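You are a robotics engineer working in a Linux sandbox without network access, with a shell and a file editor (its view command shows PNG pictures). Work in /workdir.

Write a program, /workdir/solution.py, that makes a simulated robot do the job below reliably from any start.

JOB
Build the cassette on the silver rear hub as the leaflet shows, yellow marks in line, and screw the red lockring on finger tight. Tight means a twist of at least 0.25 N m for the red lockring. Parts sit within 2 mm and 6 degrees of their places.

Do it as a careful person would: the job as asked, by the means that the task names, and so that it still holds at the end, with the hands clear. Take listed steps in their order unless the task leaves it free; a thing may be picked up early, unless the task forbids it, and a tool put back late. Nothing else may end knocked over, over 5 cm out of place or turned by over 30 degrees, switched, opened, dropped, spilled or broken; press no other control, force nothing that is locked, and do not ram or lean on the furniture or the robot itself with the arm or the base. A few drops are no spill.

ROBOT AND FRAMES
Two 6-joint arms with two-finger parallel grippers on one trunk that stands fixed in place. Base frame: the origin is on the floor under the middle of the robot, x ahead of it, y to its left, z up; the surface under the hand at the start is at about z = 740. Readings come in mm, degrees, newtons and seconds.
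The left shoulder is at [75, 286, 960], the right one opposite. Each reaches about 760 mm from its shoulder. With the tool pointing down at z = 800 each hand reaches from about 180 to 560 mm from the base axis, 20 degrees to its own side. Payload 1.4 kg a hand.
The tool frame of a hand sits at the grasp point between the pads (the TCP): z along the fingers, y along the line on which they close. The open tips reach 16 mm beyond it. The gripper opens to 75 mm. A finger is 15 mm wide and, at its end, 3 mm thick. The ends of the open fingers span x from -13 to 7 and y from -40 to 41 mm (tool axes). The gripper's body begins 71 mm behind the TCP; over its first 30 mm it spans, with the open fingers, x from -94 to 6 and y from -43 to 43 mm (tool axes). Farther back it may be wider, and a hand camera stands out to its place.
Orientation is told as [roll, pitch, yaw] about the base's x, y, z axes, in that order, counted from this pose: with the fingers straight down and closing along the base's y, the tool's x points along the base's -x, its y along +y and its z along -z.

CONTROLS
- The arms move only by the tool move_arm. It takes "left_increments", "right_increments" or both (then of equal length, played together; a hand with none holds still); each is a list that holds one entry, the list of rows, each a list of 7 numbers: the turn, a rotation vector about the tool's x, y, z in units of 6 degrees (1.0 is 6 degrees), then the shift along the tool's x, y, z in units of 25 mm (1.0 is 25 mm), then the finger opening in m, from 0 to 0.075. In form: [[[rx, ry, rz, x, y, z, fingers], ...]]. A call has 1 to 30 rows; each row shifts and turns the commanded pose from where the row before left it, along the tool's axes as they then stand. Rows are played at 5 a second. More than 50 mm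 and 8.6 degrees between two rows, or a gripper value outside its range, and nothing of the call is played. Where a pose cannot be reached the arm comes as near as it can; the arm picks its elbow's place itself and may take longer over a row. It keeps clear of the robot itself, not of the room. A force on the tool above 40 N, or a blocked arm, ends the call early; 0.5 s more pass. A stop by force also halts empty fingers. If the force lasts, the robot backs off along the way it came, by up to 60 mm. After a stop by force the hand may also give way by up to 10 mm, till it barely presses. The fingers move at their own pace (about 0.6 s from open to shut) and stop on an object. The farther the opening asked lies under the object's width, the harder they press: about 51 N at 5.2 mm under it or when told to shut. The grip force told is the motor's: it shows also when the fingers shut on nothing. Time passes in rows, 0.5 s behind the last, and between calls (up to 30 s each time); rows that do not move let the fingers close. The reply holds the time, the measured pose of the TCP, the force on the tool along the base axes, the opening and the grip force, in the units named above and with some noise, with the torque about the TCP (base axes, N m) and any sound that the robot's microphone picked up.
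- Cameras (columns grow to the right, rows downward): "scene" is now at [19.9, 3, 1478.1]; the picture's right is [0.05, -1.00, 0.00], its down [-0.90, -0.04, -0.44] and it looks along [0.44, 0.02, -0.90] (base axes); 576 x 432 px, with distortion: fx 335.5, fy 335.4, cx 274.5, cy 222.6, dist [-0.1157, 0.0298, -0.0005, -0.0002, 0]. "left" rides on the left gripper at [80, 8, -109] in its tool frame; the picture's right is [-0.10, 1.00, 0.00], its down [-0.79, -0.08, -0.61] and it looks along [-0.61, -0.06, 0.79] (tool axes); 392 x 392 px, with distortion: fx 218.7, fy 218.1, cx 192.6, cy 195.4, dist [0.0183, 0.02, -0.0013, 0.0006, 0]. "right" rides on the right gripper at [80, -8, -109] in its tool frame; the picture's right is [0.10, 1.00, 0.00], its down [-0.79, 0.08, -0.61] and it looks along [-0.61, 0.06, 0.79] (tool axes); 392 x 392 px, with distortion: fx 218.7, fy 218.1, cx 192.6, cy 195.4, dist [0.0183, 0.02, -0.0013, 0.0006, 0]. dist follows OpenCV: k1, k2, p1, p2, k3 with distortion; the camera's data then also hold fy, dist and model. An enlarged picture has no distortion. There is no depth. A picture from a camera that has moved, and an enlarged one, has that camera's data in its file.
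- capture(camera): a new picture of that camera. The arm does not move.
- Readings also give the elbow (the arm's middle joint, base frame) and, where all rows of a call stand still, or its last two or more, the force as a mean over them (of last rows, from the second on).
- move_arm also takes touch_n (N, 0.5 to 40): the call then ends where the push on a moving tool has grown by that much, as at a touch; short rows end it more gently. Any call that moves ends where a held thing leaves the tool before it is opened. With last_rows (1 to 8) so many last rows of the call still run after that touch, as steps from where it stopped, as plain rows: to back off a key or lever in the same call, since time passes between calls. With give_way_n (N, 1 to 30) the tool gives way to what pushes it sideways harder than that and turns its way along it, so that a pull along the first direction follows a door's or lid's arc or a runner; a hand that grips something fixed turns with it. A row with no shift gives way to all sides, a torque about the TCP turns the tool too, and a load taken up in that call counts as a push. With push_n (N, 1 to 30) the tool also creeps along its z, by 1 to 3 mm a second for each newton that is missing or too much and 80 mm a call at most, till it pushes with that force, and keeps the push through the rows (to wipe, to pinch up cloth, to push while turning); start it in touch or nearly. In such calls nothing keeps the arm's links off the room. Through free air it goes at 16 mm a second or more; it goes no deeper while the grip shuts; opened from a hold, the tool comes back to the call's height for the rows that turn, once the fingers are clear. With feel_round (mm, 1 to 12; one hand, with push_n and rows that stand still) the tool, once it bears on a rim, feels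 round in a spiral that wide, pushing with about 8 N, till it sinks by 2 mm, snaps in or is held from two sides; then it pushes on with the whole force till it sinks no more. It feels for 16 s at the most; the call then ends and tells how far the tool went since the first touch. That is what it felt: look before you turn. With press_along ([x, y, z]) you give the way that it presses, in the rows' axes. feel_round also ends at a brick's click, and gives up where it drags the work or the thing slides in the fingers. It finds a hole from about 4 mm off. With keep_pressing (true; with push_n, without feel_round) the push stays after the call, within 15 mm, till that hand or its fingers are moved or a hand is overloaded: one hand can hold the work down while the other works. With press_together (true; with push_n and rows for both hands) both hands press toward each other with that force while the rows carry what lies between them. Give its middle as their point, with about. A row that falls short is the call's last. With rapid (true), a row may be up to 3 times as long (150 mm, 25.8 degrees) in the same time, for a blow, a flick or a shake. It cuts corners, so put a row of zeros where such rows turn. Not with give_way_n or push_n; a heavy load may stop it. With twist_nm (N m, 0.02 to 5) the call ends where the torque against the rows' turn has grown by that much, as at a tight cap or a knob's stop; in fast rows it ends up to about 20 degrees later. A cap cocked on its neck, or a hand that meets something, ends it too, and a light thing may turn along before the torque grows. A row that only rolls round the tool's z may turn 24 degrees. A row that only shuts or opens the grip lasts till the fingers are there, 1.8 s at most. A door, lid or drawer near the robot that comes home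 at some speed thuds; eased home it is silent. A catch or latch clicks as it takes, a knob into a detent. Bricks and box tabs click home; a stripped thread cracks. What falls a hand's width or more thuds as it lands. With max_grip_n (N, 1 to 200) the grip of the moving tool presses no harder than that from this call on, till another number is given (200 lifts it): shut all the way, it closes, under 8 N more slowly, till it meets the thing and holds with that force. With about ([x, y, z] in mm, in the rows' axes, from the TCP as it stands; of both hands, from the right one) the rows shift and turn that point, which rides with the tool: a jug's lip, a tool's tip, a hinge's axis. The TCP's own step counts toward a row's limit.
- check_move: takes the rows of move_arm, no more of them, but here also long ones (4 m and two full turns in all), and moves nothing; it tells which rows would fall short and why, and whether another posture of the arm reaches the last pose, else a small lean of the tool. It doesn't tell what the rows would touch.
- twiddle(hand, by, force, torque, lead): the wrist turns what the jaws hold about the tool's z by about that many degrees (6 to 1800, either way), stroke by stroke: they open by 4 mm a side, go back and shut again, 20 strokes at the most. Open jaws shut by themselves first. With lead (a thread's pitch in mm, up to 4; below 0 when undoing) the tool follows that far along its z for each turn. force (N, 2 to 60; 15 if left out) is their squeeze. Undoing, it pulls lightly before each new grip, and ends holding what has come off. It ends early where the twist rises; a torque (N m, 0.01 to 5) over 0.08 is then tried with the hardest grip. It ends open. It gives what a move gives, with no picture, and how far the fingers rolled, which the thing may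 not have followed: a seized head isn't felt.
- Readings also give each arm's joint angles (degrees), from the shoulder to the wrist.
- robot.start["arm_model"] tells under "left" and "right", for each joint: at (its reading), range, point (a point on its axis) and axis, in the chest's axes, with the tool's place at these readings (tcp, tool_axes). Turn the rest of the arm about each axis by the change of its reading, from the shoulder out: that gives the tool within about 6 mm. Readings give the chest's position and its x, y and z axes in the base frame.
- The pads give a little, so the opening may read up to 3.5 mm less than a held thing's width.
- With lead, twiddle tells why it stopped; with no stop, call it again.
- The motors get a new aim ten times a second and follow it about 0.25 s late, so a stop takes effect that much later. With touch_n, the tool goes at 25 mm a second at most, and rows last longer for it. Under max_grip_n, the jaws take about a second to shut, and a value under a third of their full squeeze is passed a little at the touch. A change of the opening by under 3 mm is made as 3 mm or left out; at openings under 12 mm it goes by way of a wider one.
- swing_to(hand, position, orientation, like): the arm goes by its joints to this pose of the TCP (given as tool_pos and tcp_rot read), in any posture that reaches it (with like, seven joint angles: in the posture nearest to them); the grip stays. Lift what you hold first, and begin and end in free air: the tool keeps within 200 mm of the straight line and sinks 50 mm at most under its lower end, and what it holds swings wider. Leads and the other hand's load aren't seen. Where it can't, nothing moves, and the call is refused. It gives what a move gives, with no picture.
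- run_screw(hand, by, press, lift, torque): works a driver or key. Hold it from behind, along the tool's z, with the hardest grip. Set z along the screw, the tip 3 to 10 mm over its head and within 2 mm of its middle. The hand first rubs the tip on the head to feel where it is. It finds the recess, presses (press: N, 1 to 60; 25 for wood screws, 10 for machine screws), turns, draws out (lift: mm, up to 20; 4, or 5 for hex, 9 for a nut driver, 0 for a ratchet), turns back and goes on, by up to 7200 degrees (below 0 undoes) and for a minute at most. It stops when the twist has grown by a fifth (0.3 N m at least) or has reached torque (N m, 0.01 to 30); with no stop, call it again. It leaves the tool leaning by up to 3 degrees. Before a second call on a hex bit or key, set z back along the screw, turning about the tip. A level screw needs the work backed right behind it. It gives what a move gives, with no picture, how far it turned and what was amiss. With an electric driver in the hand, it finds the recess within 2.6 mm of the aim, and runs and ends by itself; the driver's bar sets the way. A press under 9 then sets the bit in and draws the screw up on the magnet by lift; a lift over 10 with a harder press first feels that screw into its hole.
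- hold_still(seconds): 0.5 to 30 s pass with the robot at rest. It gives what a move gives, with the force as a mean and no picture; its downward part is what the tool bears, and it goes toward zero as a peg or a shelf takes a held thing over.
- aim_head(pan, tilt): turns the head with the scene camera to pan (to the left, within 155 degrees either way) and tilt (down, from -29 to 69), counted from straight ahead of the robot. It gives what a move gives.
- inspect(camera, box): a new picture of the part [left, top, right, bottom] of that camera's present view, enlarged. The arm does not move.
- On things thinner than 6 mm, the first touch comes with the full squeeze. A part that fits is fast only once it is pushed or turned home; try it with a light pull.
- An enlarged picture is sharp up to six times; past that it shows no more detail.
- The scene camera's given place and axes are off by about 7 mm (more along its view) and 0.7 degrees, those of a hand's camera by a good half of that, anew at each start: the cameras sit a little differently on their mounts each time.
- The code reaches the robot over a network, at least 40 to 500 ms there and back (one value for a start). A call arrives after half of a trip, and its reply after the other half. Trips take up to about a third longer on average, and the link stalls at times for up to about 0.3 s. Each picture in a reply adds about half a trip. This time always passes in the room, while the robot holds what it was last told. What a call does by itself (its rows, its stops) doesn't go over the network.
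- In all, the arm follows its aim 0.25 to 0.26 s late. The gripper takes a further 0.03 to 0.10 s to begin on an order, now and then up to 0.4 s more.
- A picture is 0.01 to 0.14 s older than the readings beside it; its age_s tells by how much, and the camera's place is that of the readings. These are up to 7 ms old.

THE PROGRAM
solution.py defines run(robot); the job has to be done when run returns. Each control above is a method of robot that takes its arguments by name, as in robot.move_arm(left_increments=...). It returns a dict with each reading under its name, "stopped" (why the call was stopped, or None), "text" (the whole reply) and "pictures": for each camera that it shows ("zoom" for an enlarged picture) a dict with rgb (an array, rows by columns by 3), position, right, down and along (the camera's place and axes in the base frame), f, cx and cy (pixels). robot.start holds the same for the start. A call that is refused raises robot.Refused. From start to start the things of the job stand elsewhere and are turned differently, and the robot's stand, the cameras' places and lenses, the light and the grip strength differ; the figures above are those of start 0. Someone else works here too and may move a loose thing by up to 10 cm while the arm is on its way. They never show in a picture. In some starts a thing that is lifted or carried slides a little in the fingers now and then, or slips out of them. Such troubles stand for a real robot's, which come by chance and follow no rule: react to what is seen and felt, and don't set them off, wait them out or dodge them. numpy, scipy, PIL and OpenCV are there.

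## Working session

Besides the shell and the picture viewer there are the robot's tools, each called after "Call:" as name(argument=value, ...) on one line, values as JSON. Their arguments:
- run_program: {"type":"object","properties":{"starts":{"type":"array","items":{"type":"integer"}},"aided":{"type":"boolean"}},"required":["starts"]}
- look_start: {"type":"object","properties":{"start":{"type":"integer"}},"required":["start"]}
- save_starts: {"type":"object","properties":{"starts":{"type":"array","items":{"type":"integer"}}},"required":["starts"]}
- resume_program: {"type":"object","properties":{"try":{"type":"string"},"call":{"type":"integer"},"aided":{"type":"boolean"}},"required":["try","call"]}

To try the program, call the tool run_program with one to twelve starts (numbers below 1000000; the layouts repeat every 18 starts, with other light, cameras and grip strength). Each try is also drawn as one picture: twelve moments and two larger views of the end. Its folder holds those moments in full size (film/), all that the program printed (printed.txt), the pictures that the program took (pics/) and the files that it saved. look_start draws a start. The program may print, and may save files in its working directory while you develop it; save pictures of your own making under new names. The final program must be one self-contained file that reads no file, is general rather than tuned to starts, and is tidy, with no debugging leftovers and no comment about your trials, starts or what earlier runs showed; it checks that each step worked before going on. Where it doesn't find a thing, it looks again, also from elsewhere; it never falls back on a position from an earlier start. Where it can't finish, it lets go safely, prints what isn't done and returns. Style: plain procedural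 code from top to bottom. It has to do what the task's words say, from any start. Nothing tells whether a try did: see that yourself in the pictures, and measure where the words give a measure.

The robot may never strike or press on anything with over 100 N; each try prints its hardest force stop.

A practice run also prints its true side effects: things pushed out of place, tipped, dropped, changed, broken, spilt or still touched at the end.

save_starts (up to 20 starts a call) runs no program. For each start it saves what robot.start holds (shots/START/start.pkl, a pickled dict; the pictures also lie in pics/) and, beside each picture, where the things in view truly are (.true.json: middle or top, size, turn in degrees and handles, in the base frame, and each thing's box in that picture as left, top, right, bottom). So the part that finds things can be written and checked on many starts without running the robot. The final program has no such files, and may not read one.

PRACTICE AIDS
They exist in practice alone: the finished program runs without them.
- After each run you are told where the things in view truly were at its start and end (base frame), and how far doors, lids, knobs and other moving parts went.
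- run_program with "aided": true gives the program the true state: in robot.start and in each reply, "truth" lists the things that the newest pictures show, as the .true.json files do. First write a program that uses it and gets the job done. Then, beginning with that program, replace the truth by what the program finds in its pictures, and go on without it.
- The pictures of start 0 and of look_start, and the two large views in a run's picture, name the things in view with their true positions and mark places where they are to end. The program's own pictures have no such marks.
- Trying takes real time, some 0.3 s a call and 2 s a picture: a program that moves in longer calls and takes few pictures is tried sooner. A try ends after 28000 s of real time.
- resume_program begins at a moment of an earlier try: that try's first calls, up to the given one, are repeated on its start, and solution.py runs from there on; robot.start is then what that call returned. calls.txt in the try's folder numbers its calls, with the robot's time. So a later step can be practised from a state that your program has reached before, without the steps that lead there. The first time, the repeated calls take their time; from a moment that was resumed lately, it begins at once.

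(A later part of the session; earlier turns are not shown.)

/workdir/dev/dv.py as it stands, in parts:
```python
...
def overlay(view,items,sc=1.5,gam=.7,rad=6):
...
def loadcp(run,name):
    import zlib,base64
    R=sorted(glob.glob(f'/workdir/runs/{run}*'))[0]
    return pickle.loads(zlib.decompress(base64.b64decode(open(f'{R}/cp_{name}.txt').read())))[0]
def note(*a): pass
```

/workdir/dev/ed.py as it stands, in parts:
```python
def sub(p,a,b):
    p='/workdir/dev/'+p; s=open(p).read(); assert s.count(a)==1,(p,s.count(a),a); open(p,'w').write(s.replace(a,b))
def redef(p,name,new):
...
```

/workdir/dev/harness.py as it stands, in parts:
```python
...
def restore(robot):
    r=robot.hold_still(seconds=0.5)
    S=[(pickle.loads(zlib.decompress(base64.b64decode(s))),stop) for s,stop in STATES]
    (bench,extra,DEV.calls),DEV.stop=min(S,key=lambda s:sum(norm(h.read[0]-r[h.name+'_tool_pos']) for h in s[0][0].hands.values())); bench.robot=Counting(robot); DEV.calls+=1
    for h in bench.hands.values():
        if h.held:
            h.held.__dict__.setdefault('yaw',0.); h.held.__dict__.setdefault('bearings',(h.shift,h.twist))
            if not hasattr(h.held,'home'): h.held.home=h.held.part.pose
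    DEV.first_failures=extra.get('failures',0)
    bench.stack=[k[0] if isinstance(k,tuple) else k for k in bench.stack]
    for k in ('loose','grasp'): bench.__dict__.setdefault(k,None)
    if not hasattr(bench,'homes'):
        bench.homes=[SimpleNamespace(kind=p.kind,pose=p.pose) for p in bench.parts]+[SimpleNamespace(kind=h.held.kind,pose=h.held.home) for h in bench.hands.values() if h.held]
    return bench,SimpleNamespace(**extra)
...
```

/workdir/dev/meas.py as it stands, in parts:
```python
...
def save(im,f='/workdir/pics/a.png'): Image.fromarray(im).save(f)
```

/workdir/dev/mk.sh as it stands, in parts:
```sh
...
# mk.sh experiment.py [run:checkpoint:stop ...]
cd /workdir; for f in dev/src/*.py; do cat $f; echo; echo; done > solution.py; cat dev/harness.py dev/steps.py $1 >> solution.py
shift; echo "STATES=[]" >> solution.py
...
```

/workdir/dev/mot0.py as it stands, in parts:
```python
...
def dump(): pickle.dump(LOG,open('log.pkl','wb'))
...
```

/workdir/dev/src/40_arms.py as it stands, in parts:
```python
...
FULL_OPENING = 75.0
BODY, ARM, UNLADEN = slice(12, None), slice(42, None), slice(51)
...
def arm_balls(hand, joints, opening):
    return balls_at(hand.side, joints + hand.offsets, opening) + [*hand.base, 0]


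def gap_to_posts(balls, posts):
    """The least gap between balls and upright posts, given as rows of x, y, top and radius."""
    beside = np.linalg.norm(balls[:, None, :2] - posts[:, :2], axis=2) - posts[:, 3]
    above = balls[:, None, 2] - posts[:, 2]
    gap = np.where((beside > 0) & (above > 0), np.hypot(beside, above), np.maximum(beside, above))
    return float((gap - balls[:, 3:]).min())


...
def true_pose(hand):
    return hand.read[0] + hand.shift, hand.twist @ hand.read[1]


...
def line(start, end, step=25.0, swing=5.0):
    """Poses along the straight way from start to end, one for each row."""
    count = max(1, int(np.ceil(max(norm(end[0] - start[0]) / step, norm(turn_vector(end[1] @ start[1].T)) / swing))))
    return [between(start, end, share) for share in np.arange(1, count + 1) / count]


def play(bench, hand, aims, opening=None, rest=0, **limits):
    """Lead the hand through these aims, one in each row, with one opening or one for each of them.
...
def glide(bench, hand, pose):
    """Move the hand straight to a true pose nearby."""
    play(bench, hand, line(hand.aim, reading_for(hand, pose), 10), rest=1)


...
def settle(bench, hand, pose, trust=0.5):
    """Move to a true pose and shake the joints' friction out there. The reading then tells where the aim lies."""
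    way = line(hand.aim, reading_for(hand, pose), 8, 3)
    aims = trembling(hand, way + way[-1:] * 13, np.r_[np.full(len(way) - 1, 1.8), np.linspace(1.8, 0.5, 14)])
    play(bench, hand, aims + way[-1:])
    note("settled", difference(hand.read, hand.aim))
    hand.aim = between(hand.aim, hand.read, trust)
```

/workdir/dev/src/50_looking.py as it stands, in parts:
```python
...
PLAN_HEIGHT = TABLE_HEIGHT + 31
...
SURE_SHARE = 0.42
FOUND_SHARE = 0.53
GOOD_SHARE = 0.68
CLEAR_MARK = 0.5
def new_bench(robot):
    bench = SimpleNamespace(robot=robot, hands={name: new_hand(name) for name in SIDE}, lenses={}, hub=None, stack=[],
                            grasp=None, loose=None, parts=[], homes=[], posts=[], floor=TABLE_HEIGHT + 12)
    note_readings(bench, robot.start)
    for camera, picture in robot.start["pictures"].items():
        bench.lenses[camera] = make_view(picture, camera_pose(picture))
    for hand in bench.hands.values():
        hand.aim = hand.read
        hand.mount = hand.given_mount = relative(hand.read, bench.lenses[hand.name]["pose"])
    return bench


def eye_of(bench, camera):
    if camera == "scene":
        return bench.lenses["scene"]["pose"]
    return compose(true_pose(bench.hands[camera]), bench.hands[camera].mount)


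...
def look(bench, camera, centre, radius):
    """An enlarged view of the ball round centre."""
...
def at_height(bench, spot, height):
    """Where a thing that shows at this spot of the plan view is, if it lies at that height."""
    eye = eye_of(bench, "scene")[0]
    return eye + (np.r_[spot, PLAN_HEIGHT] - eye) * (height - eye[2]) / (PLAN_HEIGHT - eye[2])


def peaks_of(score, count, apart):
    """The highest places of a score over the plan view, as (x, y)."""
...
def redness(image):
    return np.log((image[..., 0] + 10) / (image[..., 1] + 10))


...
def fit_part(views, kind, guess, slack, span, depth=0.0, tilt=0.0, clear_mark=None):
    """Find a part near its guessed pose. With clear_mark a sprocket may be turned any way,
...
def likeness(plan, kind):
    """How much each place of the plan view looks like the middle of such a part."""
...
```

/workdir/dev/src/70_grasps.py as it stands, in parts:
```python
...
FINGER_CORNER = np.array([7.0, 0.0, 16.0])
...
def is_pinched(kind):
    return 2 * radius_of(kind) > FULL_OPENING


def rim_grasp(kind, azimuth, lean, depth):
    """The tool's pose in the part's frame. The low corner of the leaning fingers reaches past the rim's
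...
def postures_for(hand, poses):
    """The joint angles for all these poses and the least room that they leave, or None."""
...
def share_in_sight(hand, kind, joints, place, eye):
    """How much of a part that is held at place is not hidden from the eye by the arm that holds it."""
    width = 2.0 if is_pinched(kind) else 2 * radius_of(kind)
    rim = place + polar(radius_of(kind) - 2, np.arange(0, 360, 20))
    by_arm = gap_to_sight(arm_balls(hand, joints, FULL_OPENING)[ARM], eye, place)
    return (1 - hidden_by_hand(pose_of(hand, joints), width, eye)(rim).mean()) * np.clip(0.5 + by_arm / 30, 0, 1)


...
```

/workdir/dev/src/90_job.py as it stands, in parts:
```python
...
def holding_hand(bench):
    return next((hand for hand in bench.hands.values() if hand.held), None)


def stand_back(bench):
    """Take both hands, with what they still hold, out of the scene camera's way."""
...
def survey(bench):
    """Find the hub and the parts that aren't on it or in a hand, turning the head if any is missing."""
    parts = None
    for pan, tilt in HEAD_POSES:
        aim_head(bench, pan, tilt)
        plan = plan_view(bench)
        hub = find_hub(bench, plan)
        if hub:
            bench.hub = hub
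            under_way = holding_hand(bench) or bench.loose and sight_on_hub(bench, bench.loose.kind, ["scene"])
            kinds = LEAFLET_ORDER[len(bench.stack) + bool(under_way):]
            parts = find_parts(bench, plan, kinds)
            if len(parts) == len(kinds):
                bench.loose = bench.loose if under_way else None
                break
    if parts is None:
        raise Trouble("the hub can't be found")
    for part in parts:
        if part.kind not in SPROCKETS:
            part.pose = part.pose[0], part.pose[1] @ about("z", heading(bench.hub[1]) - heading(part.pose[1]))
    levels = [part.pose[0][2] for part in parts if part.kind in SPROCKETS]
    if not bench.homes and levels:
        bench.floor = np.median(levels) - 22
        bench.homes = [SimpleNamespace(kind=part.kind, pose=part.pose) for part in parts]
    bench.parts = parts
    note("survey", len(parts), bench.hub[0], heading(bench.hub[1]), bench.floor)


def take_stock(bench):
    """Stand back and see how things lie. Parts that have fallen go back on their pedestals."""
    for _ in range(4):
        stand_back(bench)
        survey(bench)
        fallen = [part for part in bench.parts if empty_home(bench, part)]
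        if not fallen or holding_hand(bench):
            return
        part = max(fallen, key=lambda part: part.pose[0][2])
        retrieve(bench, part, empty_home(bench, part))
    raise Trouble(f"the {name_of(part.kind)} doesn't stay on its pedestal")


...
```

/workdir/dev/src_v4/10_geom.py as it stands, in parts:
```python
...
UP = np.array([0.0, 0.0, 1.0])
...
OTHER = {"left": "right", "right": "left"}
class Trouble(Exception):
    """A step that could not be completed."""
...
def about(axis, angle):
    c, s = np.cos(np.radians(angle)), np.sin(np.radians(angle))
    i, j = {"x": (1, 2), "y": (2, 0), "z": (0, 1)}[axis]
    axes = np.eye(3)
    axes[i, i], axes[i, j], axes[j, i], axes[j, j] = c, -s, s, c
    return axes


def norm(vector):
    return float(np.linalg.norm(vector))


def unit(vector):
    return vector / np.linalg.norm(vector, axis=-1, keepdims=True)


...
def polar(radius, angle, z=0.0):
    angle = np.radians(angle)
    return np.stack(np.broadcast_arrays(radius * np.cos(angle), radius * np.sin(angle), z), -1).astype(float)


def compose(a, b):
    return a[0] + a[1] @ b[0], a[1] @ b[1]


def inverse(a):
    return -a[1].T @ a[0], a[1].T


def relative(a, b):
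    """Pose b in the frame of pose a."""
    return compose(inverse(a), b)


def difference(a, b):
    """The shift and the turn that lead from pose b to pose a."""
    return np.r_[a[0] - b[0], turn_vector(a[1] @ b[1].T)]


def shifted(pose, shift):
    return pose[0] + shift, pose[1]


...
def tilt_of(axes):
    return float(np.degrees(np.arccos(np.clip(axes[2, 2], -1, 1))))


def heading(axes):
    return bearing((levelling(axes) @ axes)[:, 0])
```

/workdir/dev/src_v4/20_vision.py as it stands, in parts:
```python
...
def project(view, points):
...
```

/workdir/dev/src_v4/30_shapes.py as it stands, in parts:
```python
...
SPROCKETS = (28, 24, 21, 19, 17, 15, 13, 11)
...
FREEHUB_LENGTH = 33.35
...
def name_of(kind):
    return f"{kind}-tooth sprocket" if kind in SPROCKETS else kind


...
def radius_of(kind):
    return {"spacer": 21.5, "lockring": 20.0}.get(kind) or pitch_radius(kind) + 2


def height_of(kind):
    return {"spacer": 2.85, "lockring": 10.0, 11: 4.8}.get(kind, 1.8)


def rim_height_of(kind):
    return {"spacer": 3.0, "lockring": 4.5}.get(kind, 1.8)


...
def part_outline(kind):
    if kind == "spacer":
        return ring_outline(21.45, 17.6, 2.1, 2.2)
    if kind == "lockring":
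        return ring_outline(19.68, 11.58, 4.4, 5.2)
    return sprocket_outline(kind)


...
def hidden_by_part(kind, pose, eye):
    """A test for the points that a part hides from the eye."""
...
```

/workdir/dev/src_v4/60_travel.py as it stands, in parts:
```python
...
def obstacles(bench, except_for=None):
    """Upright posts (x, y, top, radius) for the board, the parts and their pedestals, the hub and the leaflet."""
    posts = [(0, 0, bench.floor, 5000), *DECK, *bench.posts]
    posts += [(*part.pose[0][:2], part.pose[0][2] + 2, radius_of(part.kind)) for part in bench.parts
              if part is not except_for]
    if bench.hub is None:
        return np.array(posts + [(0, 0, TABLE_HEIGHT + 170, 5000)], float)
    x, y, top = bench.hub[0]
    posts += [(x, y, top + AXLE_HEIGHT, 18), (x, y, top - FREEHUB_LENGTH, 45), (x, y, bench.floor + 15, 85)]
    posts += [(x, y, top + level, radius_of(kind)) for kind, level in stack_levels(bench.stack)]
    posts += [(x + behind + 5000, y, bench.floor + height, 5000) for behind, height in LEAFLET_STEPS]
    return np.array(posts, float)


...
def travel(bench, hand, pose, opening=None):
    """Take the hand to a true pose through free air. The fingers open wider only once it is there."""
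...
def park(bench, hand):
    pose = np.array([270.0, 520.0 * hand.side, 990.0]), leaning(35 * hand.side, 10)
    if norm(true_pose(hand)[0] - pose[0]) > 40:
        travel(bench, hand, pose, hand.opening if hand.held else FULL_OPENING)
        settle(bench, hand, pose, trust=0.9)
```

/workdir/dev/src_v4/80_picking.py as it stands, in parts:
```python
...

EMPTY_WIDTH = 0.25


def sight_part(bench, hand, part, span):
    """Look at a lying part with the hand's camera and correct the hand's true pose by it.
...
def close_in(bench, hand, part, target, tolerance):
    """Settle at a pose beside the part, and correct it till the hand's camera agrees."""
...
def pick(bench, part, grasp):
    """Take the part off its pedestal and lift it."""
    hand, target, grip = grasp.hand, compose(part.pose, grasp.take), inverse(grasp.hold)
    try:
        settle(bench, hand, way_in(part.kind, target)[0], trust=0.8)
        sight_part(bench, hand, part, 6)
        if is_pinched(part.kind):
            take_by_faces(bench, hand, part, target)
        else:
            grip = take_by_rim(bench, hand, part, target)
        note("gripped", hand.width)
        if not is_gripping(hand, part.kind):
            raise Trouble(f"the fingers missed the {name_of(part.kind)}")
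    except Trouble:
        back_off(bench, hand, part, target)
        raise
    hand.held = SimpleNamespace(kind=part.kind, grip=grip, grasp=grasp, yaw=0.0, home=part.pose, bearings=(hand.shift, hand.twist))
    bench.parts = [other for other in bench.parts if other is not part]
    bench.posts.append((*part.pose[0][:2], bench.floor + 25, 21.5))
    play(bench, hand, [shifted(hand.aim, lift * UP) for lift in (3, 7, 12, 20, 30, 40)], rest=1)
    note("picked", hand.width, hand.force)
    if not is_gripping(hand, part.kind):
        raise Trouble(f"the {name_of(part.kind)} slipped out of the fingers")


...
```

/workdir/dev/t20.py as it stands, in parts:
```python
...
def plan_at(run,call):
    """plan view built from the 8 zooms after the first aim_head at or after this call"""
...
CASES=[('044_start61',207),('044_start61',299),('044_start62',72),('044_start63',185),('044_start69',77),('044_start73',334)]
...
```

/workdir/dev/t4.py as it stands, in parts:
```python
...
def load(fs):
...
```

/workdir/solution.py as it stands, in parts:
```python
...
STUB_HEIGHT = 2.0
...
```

```bash
cd /workdir/dev; python3 - <<'E'
from ed import *
redef('src/50_looking.py','hiding','')
redef('src/85_placing.py','look_at_hub','''
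def look_at_hub(bench, camera, span):
    """A view of the hub, in which the part that is being put on hides what lies behind it."""
    view = look(bench, camera, bench.hub[0] - 14 * UP, (62 if bench.stack else 45) + span)
    parts = [(hand.held.kind, compose(true_pose(hand), hand.held.grip)) for hand in bench.hands.values() if hand.held]
    parts += [(bench.loose.kind, bench.loose.pose)] if bench.loose else []
    tests = [view["hidden"]] + [hidden_by_part(kind, pose, view["pose"][0]) for kind, pose in parts]
    return {**view, "hidden": lambda points: np.any([test(points) for test in tests], axis=0)}
''')
redef('src/50_looking.py','fit_lying_part','''
def fit_lying_part(bench, kind, place, depth):
    """Fit a part that lies level near place in the scene camera; gives its pose and the share matched.
    A sprocket seen before keeps its turn unless its mark clearly shows another."""
    view = look(bench, "scene", place, radius_of(kind) + 21)
    turns = [heading(part.pose[1]) for part in bench.parts if part.kind == kind]
    guess, clear_mark = (place, about("z", turns[0] if turns else 0)), CLEAR_MARK if turns else -np.inf
    pose, share = fit_part([view], kind, guess, [20, 20, depth, 1, 1, 30], 13, depth, 0, clear_mark)
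    return (pose[0], about("z", heading(pose[1]))), share
''')
redef('src/50_looking.py','find_parts','''
def find_parts(bench, plan, kinds):
    """Look for these parts at the likeliest places of the plan view; gives those that were found lying level."""
    found = []
    for kind in [kind for kind in (*SPROCKETS, "lockring", "spacer") if kind in kinds]:
        sprockets = [part.pose[0][2] for part in found if part.kind in SPROCKETS]
        level, depth = (np.median(sprockets), 5) if len(sprockets) > 2 else (PLAN_HEIGHT, 15)
        wanted, fits = kinds.count(kind), []
        for spot in peaks_of(likeness(plan, kind), wanted + 8, 25):
            good = [pose for pose, share in fits if share > GOOD_SHARE]
            taken = any(norm(place[:2] - spot) < 35 for place, _ in good + [part.pose for part in found])
            on_hub = norm(at_height(bench, spot, bench.hub[0][2] - 30)[:2] - bench.hub[0][:2]) < 65
            if len(good) < wanted and not taken and not on_hub:
                fits.append(fit_lying_part(bench, kind, at_height(bench, spot, level), depth))
        for pose, share in sorted(fits, key=lambda fit: -fit[1])[:wanted]:
            note("found", kind, pose[0], heading(pose[1]), share)
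            if share > (GOOD_SHARE if kind == "lockring" else FOUND_SHARE):
                found.append(SimpleNamespace(kind=kind, pose=pose))
    return found


def blurred_over(view, parts):
    """The view with these parts blurred out of it."""
    image, mask = view["image"], np.zeros(view["image"].shape[:2], np.float32)
    for part in parts:
        rim = project(view, part.pose[0] + polar(radius_of(part.kind) + 3, np.arange(0, 360, 15)))
        cv2.fillConvexPoly(mask, rim.round().astype(np.int32), 1.0)
    mask = cv2.GaussianBlur(mask, (0, 0), 2)[..., None]
    return {**view, "image": image + mask * (cv2.GaussianBlur(image, (0, 0), 15) - image)}


def find_fallen(bench, home, others):
    """Search the way from a part's pedestal to the hub for it, tipped any way. Gives the part, or None."""
    route, fits = (bench.hub[0] - home.pose[0]) * [1, 1, 0], []
    for along in np.arange(25, norm(route), 70):
        guess = shifted(home.pose, along * unit(route) - 7 * UP)
        view = blurred_over(look(bench, "scene", guess[0], radius_of(home.kind) + 55), others)
        guess, _ = fit_part([view], home.kind, guess, [50, 50, 10, 40, 40, 30], 50, 0, 45, -np.inf)
        view = blurred_over(look(bench, "scene", guess[0], radius_of(home.kind) + 15), others)
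        fits.append(fit_part([view], home.kind, guess, [10] * 6, 6, 12, 6, -np.inf))
        note("tipped", view, [(part_outline(home.kind), fits[-1][0])], fits[-1][1], fits[-1][0][0], tilt_of(fits[-1][0][1]))
        if fits[-1][1] > GOOD_SHARE:
            break
    pose, share = max(fits, key=lambda fit: fit[1])
    return SimpleNamespace(kind=home.kind, pose=pose) if share > FOUND_SHARE else None
''')
E
cat > t21.py <<'E'
import dv
from t20 import *
ims=[]
T=[('spacer','dropspacer_1',(422,-173)),(15,'drop15_1',(349,38)),(17,'drop17_1',(569,-28)),(15,'drop15_1',(420,76)),(17,'drop17_1',(466,-132)),(15,'drop15_1',(378,70))]
out={}
for (run,call),(kind,cp,c) in zip(CASES,T):
    b=loadcp(run,cp); _,views=plan_at(run,call)
    def lk(bench,cam,centre,radius):
        v=min(views,key=lambda v:norm(project(v,centre)-[288,216])); return dict(v)
    dv.look=lk
    home=min((h for h in b.homes if h.kind==kind),key=lambda h:norm(h.pose[0][:2]-c))
    log=[]; dv.note=lambda tag,*a: log.append((tag,a))
    t=time.time(); p=dv.find_fallen(b,home,b.parts)
    print(run,kind,c,'t',round(time.time()-t),[(round(a[2],2),a[3].round(),round(a[4])) for tag,a in log if tag=='tipped'],None if p is None else round(heading(p.pose[1])),round(heading(home.pose[1])))
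    if p:
        v=lk(b,'scene',p.pose[0],0); im=overlay(v,[(part_outline(kind),p.pose)],2,.7,5); u=(project(v,p.pose[0])*2).astype(int)
        im=np.pad(im,((150,150),(150,150),(0,0))); ims.append(im[u[1]+20:u[1]+280,u[0]+20:u[0]+280]); out[run,cp]=(p,home)
Image.fromarray(np.hstack(ims)).save('/workdir/pics/a.png'); pickle.dump(out,open('fallen.pkl','wb'))
E
python3 t21.py
```

```text
044_start61 spacer (422, -173) t 1 [(0.94, array([ 427., -173.,  767.]), 44)] -180 -180
044_start61 15 (349, 38) t 9 [(0.86, array([349.,  39., 776.]), 34)] 164 162
044_start62 17 (569, -28) t 11 [(0.73, array([566., -22., 776.]), 25)] -173 -165
044_start63 15 (420, 76) t 10 [(0.79, array([424.,  70., 763.]), 25)] 165 162
044_start69 17 (466, -132) t 12 [(0.76, array([ 461., -138.,  776.]), 22)] -175 -166
044_start73 15 (378, 70) t 9 [(0.73, array([382.,  56., 766.]), 20)] 166 162
```

View /workdir/pics/a.png

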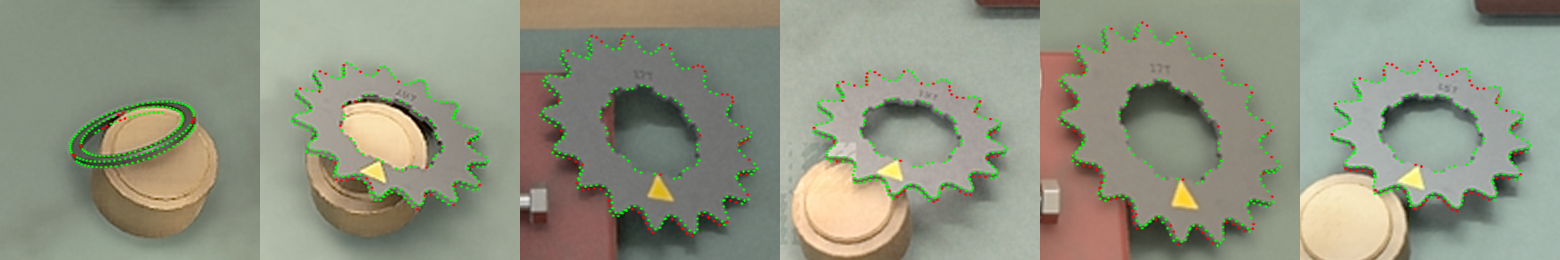

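```bash
cd /workdir/dev; cat > src/82_fallen.py <<'E'
# ---------------------------------------------------------------- getting a fallen part back
# Nothing gets under a part that lies on the board. It is taken from above, across its rim or by
# its wall with one finger in the bore, and set on its pedestal again.


def lies_on(part, home):
    near = norm((part.pose[0] - home.pose[0])[:2]) < 12
    return near and part.kind == home.kind and tilt_of(part.pose[1]) < (14 if is_pinched(part.kind) else 10)


def empty_homes(bench, parts, kind):
    return [home for home in bench.homes if home.kind == kind and not any(lies_on(part, home) for part in parts)]


def fallen_grasps(kind):
    """Ways to take a fallen part: the tool's pose in its frame, the width gripped, and whether a finger is in the bore."""
    bore, rim = 16.5 if kind == "spacer" else 15.5, radius_of(kind)
    spans = [(bore, rim), (-rim, -bore)] * (kind != "lockring") + [(-rim, rim)] * (2 * rim + 8 < FULL_OPENING)
    for azimuth, lean, (near, far) in product(range(0, 360, 10), range(0, 43, 6), spans):
        take = shifted(rim_grasp(kind, azimuth, lean, 2.5), polar((near + far) / 2, azimuth + 90))
        yield SimpleNamespace(take=take, width=far - near, opening=min(far - near + 11, FULL_OPENING),
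                              in_bore=near * far > 0, score=-0.3 * lean)


def plan_retrieval(bench, part, home):
    """The grasp that leaves the most room where the part lies and over its pedestal, and is unlike those that missed."""
    posts, eye, grasps = obstacles(bench, part), eye_of(bench, "scene")[0], []
    lowest = part.pose[0][2] - radius_of(part.kind) * norm(part.pose[1][2, :2]) - height_of(part.kind)
    posts[0, 2] = min(lowest, bench.floor + 3)
    for hand in bench.hands.values():
        for grasp in fallen_grasps(part.kind):
            poses = [shifted(compose(pose, grasp.take), lift * UP) for pose in (part.pose, home.pose) for lift in (0, 60)]
            found = postures_for(hand, poses)
            if not found:
                continue
            here, there = (arm_balls(hand, joints, grasp.opening) for joints in found[0][::2])
            gap = min(gap_to_posts(here[BODY], posts), gap_to_posts(there[BODY], posts))
            fingers = gap_to_posts(np.vstack([here, arm_balls(hand, found[0][0], grasp.width)[:BODY.start]]), posts)
            again = sum(norm(difference(poses[0], missed)) < 25 for missed in bench.missed)
            grasp.score += (0.5 * min(found[1], 14) + min(gap, 8) + 2.5 * np.clip(fingers, -12, 2) - 4 * grasp.in_bore
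                            + 4 * share_in_sight(hand, part.kind, found[0][2], home.pose[0], eye) - 10 * again)
            grasp.hand = hand
            grasp.info = np.array([found[1], gap, fingers])  # note
            grasps += [grasp] * (gap > 1)
    if not grasps:
        raise Trouble(f"neither hand can get at the fallen {name_of(part.kind)}")
    return max(grasps, key=lambda grasp: grasp.score)


def come_to_fallen(bench, part, home):
    """Bring a hand over a fallen part and let its camera tell how the part lies. Gives the grasp."""
    for span in (16, 8, 8):
        grasp = plan_retrieval(bench, part, home)
        hand, waiting = grasp.hand, shifted(compose(part.pose, grasp.take), 40 * UP)
        if norm(difference(waiting, true_pose(hand))) < 15 and hand.opening == grasp.opening:
            break
        note("RETRIEVE", part.kind, hand.name, grasp.in_bore, grasp.info, tilt_of(-grasp.take[1]))
        park(bench, bench.hands[OTHER[hand.name]])
        travel(bench, hand, waiting, grasp.opening)
        view = look(bench, hand.name, part.pose[0], radius_of(part.kind) + span + 4)
        seen, share = fit_part([view], part.kind, part.pose, [span] * 3 + [8] * 3, span, span / 2, 8, CLEAR_MARK)
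        note("fallen", view, [(part_outline(part.kind), seen)], share, difference(seen, part.pose))
        if share < SURE_SHARE:
            raise Trouble(f"the fallen {name_of(part.kind)} can't be made out")
        part.pose = seen
    return grasp


def take_fallen(bench, part, grasp):
    """Sink the fingers past the part's edges, as far as what lies under it allows, and shut them."""
    hand, target, normal = grasp.hand, compose(part.pose, grasp.take), part.pose[1][:, 2]
    try:
        close_in(bench, hand, part, shifted(target, 9 * normal), 2.0)
        for sinking in (0, 2, 4):
            settle(bench, hand, shifted(target, -sinking * normal))
            sight_part(bench, hand, part, 4)
            note("sunk", difference(target, true_pose(hand)))
            if (true_pose(hand)[0] - target[0]) @ normal < 1.5:
                break
        place, axes = relative(true_pose(hand), part.pose)
        play(bench, hand, [], 0.0, rest=5, max_grip_n=200)
        note("fallen grip", hand.width, grasp.width)
        if abs(hand.width + 1.5 - grasp.width) > 3 or hand.width < EMPTY_WIDTH:
            raise Trouble(f"the fingers missed the fallen {name_of(part.kind)}")
    except Trouble:
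        bench.missed.append(target)
        play(bench, hand, [], grasp.opening, rest=3)
        glide(bench, hand, shifted(target, 40 * UP))
        raise
    hand.held = SimpleNamespace(kind=part.kind, grip=(np.array([place[0], inverse(grasp.take)[0][1], place[2]]), axes))
    bench.parts = [other for other in bench.parts if other is not part]


def way_from_under(part, others):
    """The shift in its own plane that draws a fallen part out from under the others."""
    shift = np.zeros(3)
    for other in others:
        away = part.pose[1] @ ((part.pose[0] - other.pose[0]) @ part.pose[1] * [1, 1, 0])
        overlap = radius_of(part.kind) + radius_of(other.kind) + 5 - norm(away)
        if overlap > 0 and part.pose[0][2] - radius_of(part.kind) * unit(away)[2] < other.pose[0][2] - 4:
            shift += overlap * unit(away)
    return shift


def retrieve(bench, part):
    """Set a fallen part on its pedestal. A finger in its bore comes to rest on the pedestal's stub."""
    home = min(empty_homes(bench, bench.parts, part.kind), key=lambda home: norm(home.pose[0] - part.pose[0]))
    grasp = come_to_fallen(bench, part, home)
    hand = grasp.hand
    take_fallen(bench, part, grasp)

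    def over_home(lift):
        place, axes = compose(home.pose, inverse(hand.held.grip))
        on_stub = home.pose[0][2] + STUB_HEIGHT - (place + axes @ FINGER_CORNER)[2]
        return place + (lift + on_stub * grasp.in_bore) * UP, axes

    try:
        drawn = shifted(hand.aim, way_from_under(part, bench.parts) + 2 * UP)
        play(bench, hand, line(hand.aim, drawn, 3) + line(drawn, shifted(drawn, 55 * UP), 6), rest=1)
        travel(bench, hand, over_home(30))
        for lift in (12, 7, 7, 7, -1, -1, -1):
            settle(bench, hand, over_home(lift))
            guess = compose(true_pose(hand), hand.held.grip)
            view = look(bench, "scene", guess[0], radius_of(part.kind) + 16)
            seen, share = fit_part([view], part.kind, guess, [8, 8, 1, 2, 2, 3], 8)
            note("over home", view, [(part_outline(part.kind), seen)], share, difference(seen, guess), difference(seen, home.pose))
            hand.held.grip = relative(true_pose(hand), seen if share > SURE_SHARE else guess)
            if lift < 0 and norm((over_home(0)[0] - true_pose(hand)[0])[:2]) < 1.2:
                break
    except Trouble:
        glide(bench, hand, shifted(true_pose(hand), min(over_home(0)[0][2] - true_pose(hand)[0][2], 0) * UP))
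        raise
    finally:
        hand.held = None
        play(bench, hand, [], grasp.opening, rest=3)
        glide(bench, hand, shifted(true_pose(hand), 40 * UP))
E
python3 - <<'E'
from ed import *
sub('src/50_looking.py','parts=[], homes=[], posts=[],','parts=[], homes=[], posts=[], missed=[],')
sub('src/80_picking.py','''    bench.posts.append((*part.pose[0][:2], bench.floor + 25, 21.5))
''','''    x, y, level = min(bench.homes, key=lambda home: norm(home.pose[0] - part.pose[0])).pose[0]
    bench.posts += [(x, y, level + STUB_HEIGHT, 14.5), (x, y, level - rim_height_of(part.kind), 20.0)]
''')
sub('src/80_picking.py','EMPTY_WIDTH = 0.25\n','EMPTY_WIDTH = 0.25\nSTUB_HEIGHT = 2.0\n')
sub('src/60_travel.py','''(x, y, top - FREEHUB_LENGTH, 45), (x, y, bench.floor + 15, 85)]
''','''(x, y, top - FREEHUB_LENGTH, 45)]
    posts += [(x + along, y + across, bench.floor + 15, 26) for along, across in product((-42, -14, 14, 42), repeat=2)]
''')
sub('src/90_job.py','''            parts = find_parts(bench, plan, kinds)
''','''            parts = find_parts(bench, plan, kinds)
            for home in sorted(bench.homes, key=lambda home: -norm(home.pose[0] - hub[0])):
                missing = sum(part.kind == home.kind for part in parts) < kinds.count(home.kind)
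                if missing and not any(lies_on(part, home) for part in parts):
                    parts += filter(None, [find_fallen(bench, home, parts)])
''')
redef('src/90_job.py','take_stock','''
def take_stock(bench):
    """Stand back and see how things lie. Parts that have fallen go back on their pedestals."""
    for _ in range(4):
        stand_back(bench)
        survey(bench)
        fallen = [part for part in bench.parts if not any(lies_on(part, home) for home in bench.homes)]
        if not fallen or holding_hand(bench):
            return
        retrieve(bench, max(fallen, key=lambda part: part.pose[0][2]))
    raise Trouble(f"the {name_of(fallen[0].kind)} doesn't stay on its pedestal")
''')
sub('harness.py',"    if not hasattr(bench,'homes'):","    bench.__dict__.setdefault('missed',[])\n    if not hasattr(bench,'homes'):")
E
cat > t22.py <<'E'
from dv import *
for (run,cp),(p,home) in pickle.load(open('fallen.pkl','rb')).items():
    b=loadcp(run,cp); b.missed=[]; x,y,l=home.pose[0]; b.posts=b.posts[:-1]+[(x,y,l+2,14.5),(x,y,l-2,20)]
    t=time.time(); g=plan_retrieval(b,p,home); T=compose(p.pose,g.take)
    print(run,p.kind,g.hand.name,'bore',g.in_bore,'room,gap,fingers',g.info,'lean',round(tilt_of(-g.take[1])),'closing slope',T[1][2,1].round(2),'t',round(time.time()-t,1))
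E
python3 t22.py; python3 - <<'E'
import sys; sys.path.insert(0,'/workdir/dev')
from t20 import *
a,_=plan_at('044_start69',0); red=(redness(a)>0.5); b=loadcp('044_start69','drop17_1'); print(b.hub[0],b.floor)
n,lab,st,c=cv2.connectedComponentsWithStats(cv2.morphologyEx((redness(a) > np.log((a[..., 1] + 10) / (a[..., 2] + 10)) + 0.25).astype(np.uint8),cv2.MORPH_OPEN,np.ones((3,3))))
for s in st[1:]:
    if s[4]>1500: print('y',s[0]-560,s[0]+s[2]-560,'x',s[1]+190,s[1]+s[3]+190)
E
```

```text
044_start61 spacer right bore True room,gap,fingers [16.86  3.53 -0.62] lean 42 closing slope 0.35 t 0.3
[428.98 -60.19 893.64] 757.9688530829935
y -123 2 x 372 493
y -122 -54 x 605 646Traceback (most recent call last):
  File "/workdir/dev/t22.py", line 4, in <module>
    t=time.time(); g=plan_retrieval(b,p,home); T=compose(p.pose,g.take)
                     ~~~~~~~~~~~~~~^^^^^^^^^^
  File "/workdir/dev/src/82_fallen.py", line 31, in plan_retrieval
    for grasp in fallen_grasps(part.kind):
                 ~~~~~~~~~~~~~^^^^^^^^^^^
  File "/workdir/dev/src/82_fallen.py", line 18, in fallen_grasps
    spans = [(bore, rim), (-rim, -bore)] * (kind != "lockring") + [(-rim, rim)] * (2 * rim + 8 < FULL_OPENING)
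                                                                  ~~~~~~~~~~~~~~^~~~~~~~~~~~~~~~~~~~~~~~~~~~~~
TypeError: can't multiply sequence by non-int of type 'numpy.bool'
```

```bash
cd /workdir; ls dev dev/src; wc -l dev/src/*
```

```text
dev:
around.sh
base.py
dv.py
e1.py
e10.py
e11.py
e12.py
e2.py
e3.py
e4.py
e5.py
e6.py
e7.py
e8.py
e9.py
e_drop.py
ed.py
fake.py
fallen.pkl
full.py
harness.py
kin.py
lint.py
log.sh
meas.py
mk.sh
mont.py
mot0.py
pairs.py
plans.py
plot.py
res.py
show.py
src
src_v1
src_v2
src_v3
src_v4
stat.py
steps.py
t1.py
t10.py
t11.py
t12.py
t13.py
t14.py
t15.py
t16.py
t17.py
t18.py
t19.py
t2.py
t20.py
t21.py
t22.py
t3.py
t4.py
t5.py
t6.py
t7.py
t8.py
t9.py
vis0.py
x1.py

dev/src:
10_geom.py
20_vision.py
30_shapes.py
40_arms.py
50_looking.py
60_travel.py
70_grasps.py
80_picking.py
82_fallen.py
85_placing.py
88_lockring.py
90_job.py
  104 dev/src/10_geom.py
  186 dev/src/20_vision.py
  204 dev/src/30_shapes.py
  210 dev/src/40_arms.py
  263 dev/src/50_looking.py
  114 dev/src/60_travel.py
  169 dev/src/70_grasps.py
  130 dev/src/80_picking.py
  136 dev/src/82_fallen.py
  244 dev/src/85_placing.py
  105 dev/src/88_lockring.py
  146 dev/src/90_job.py
 2011 total
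```

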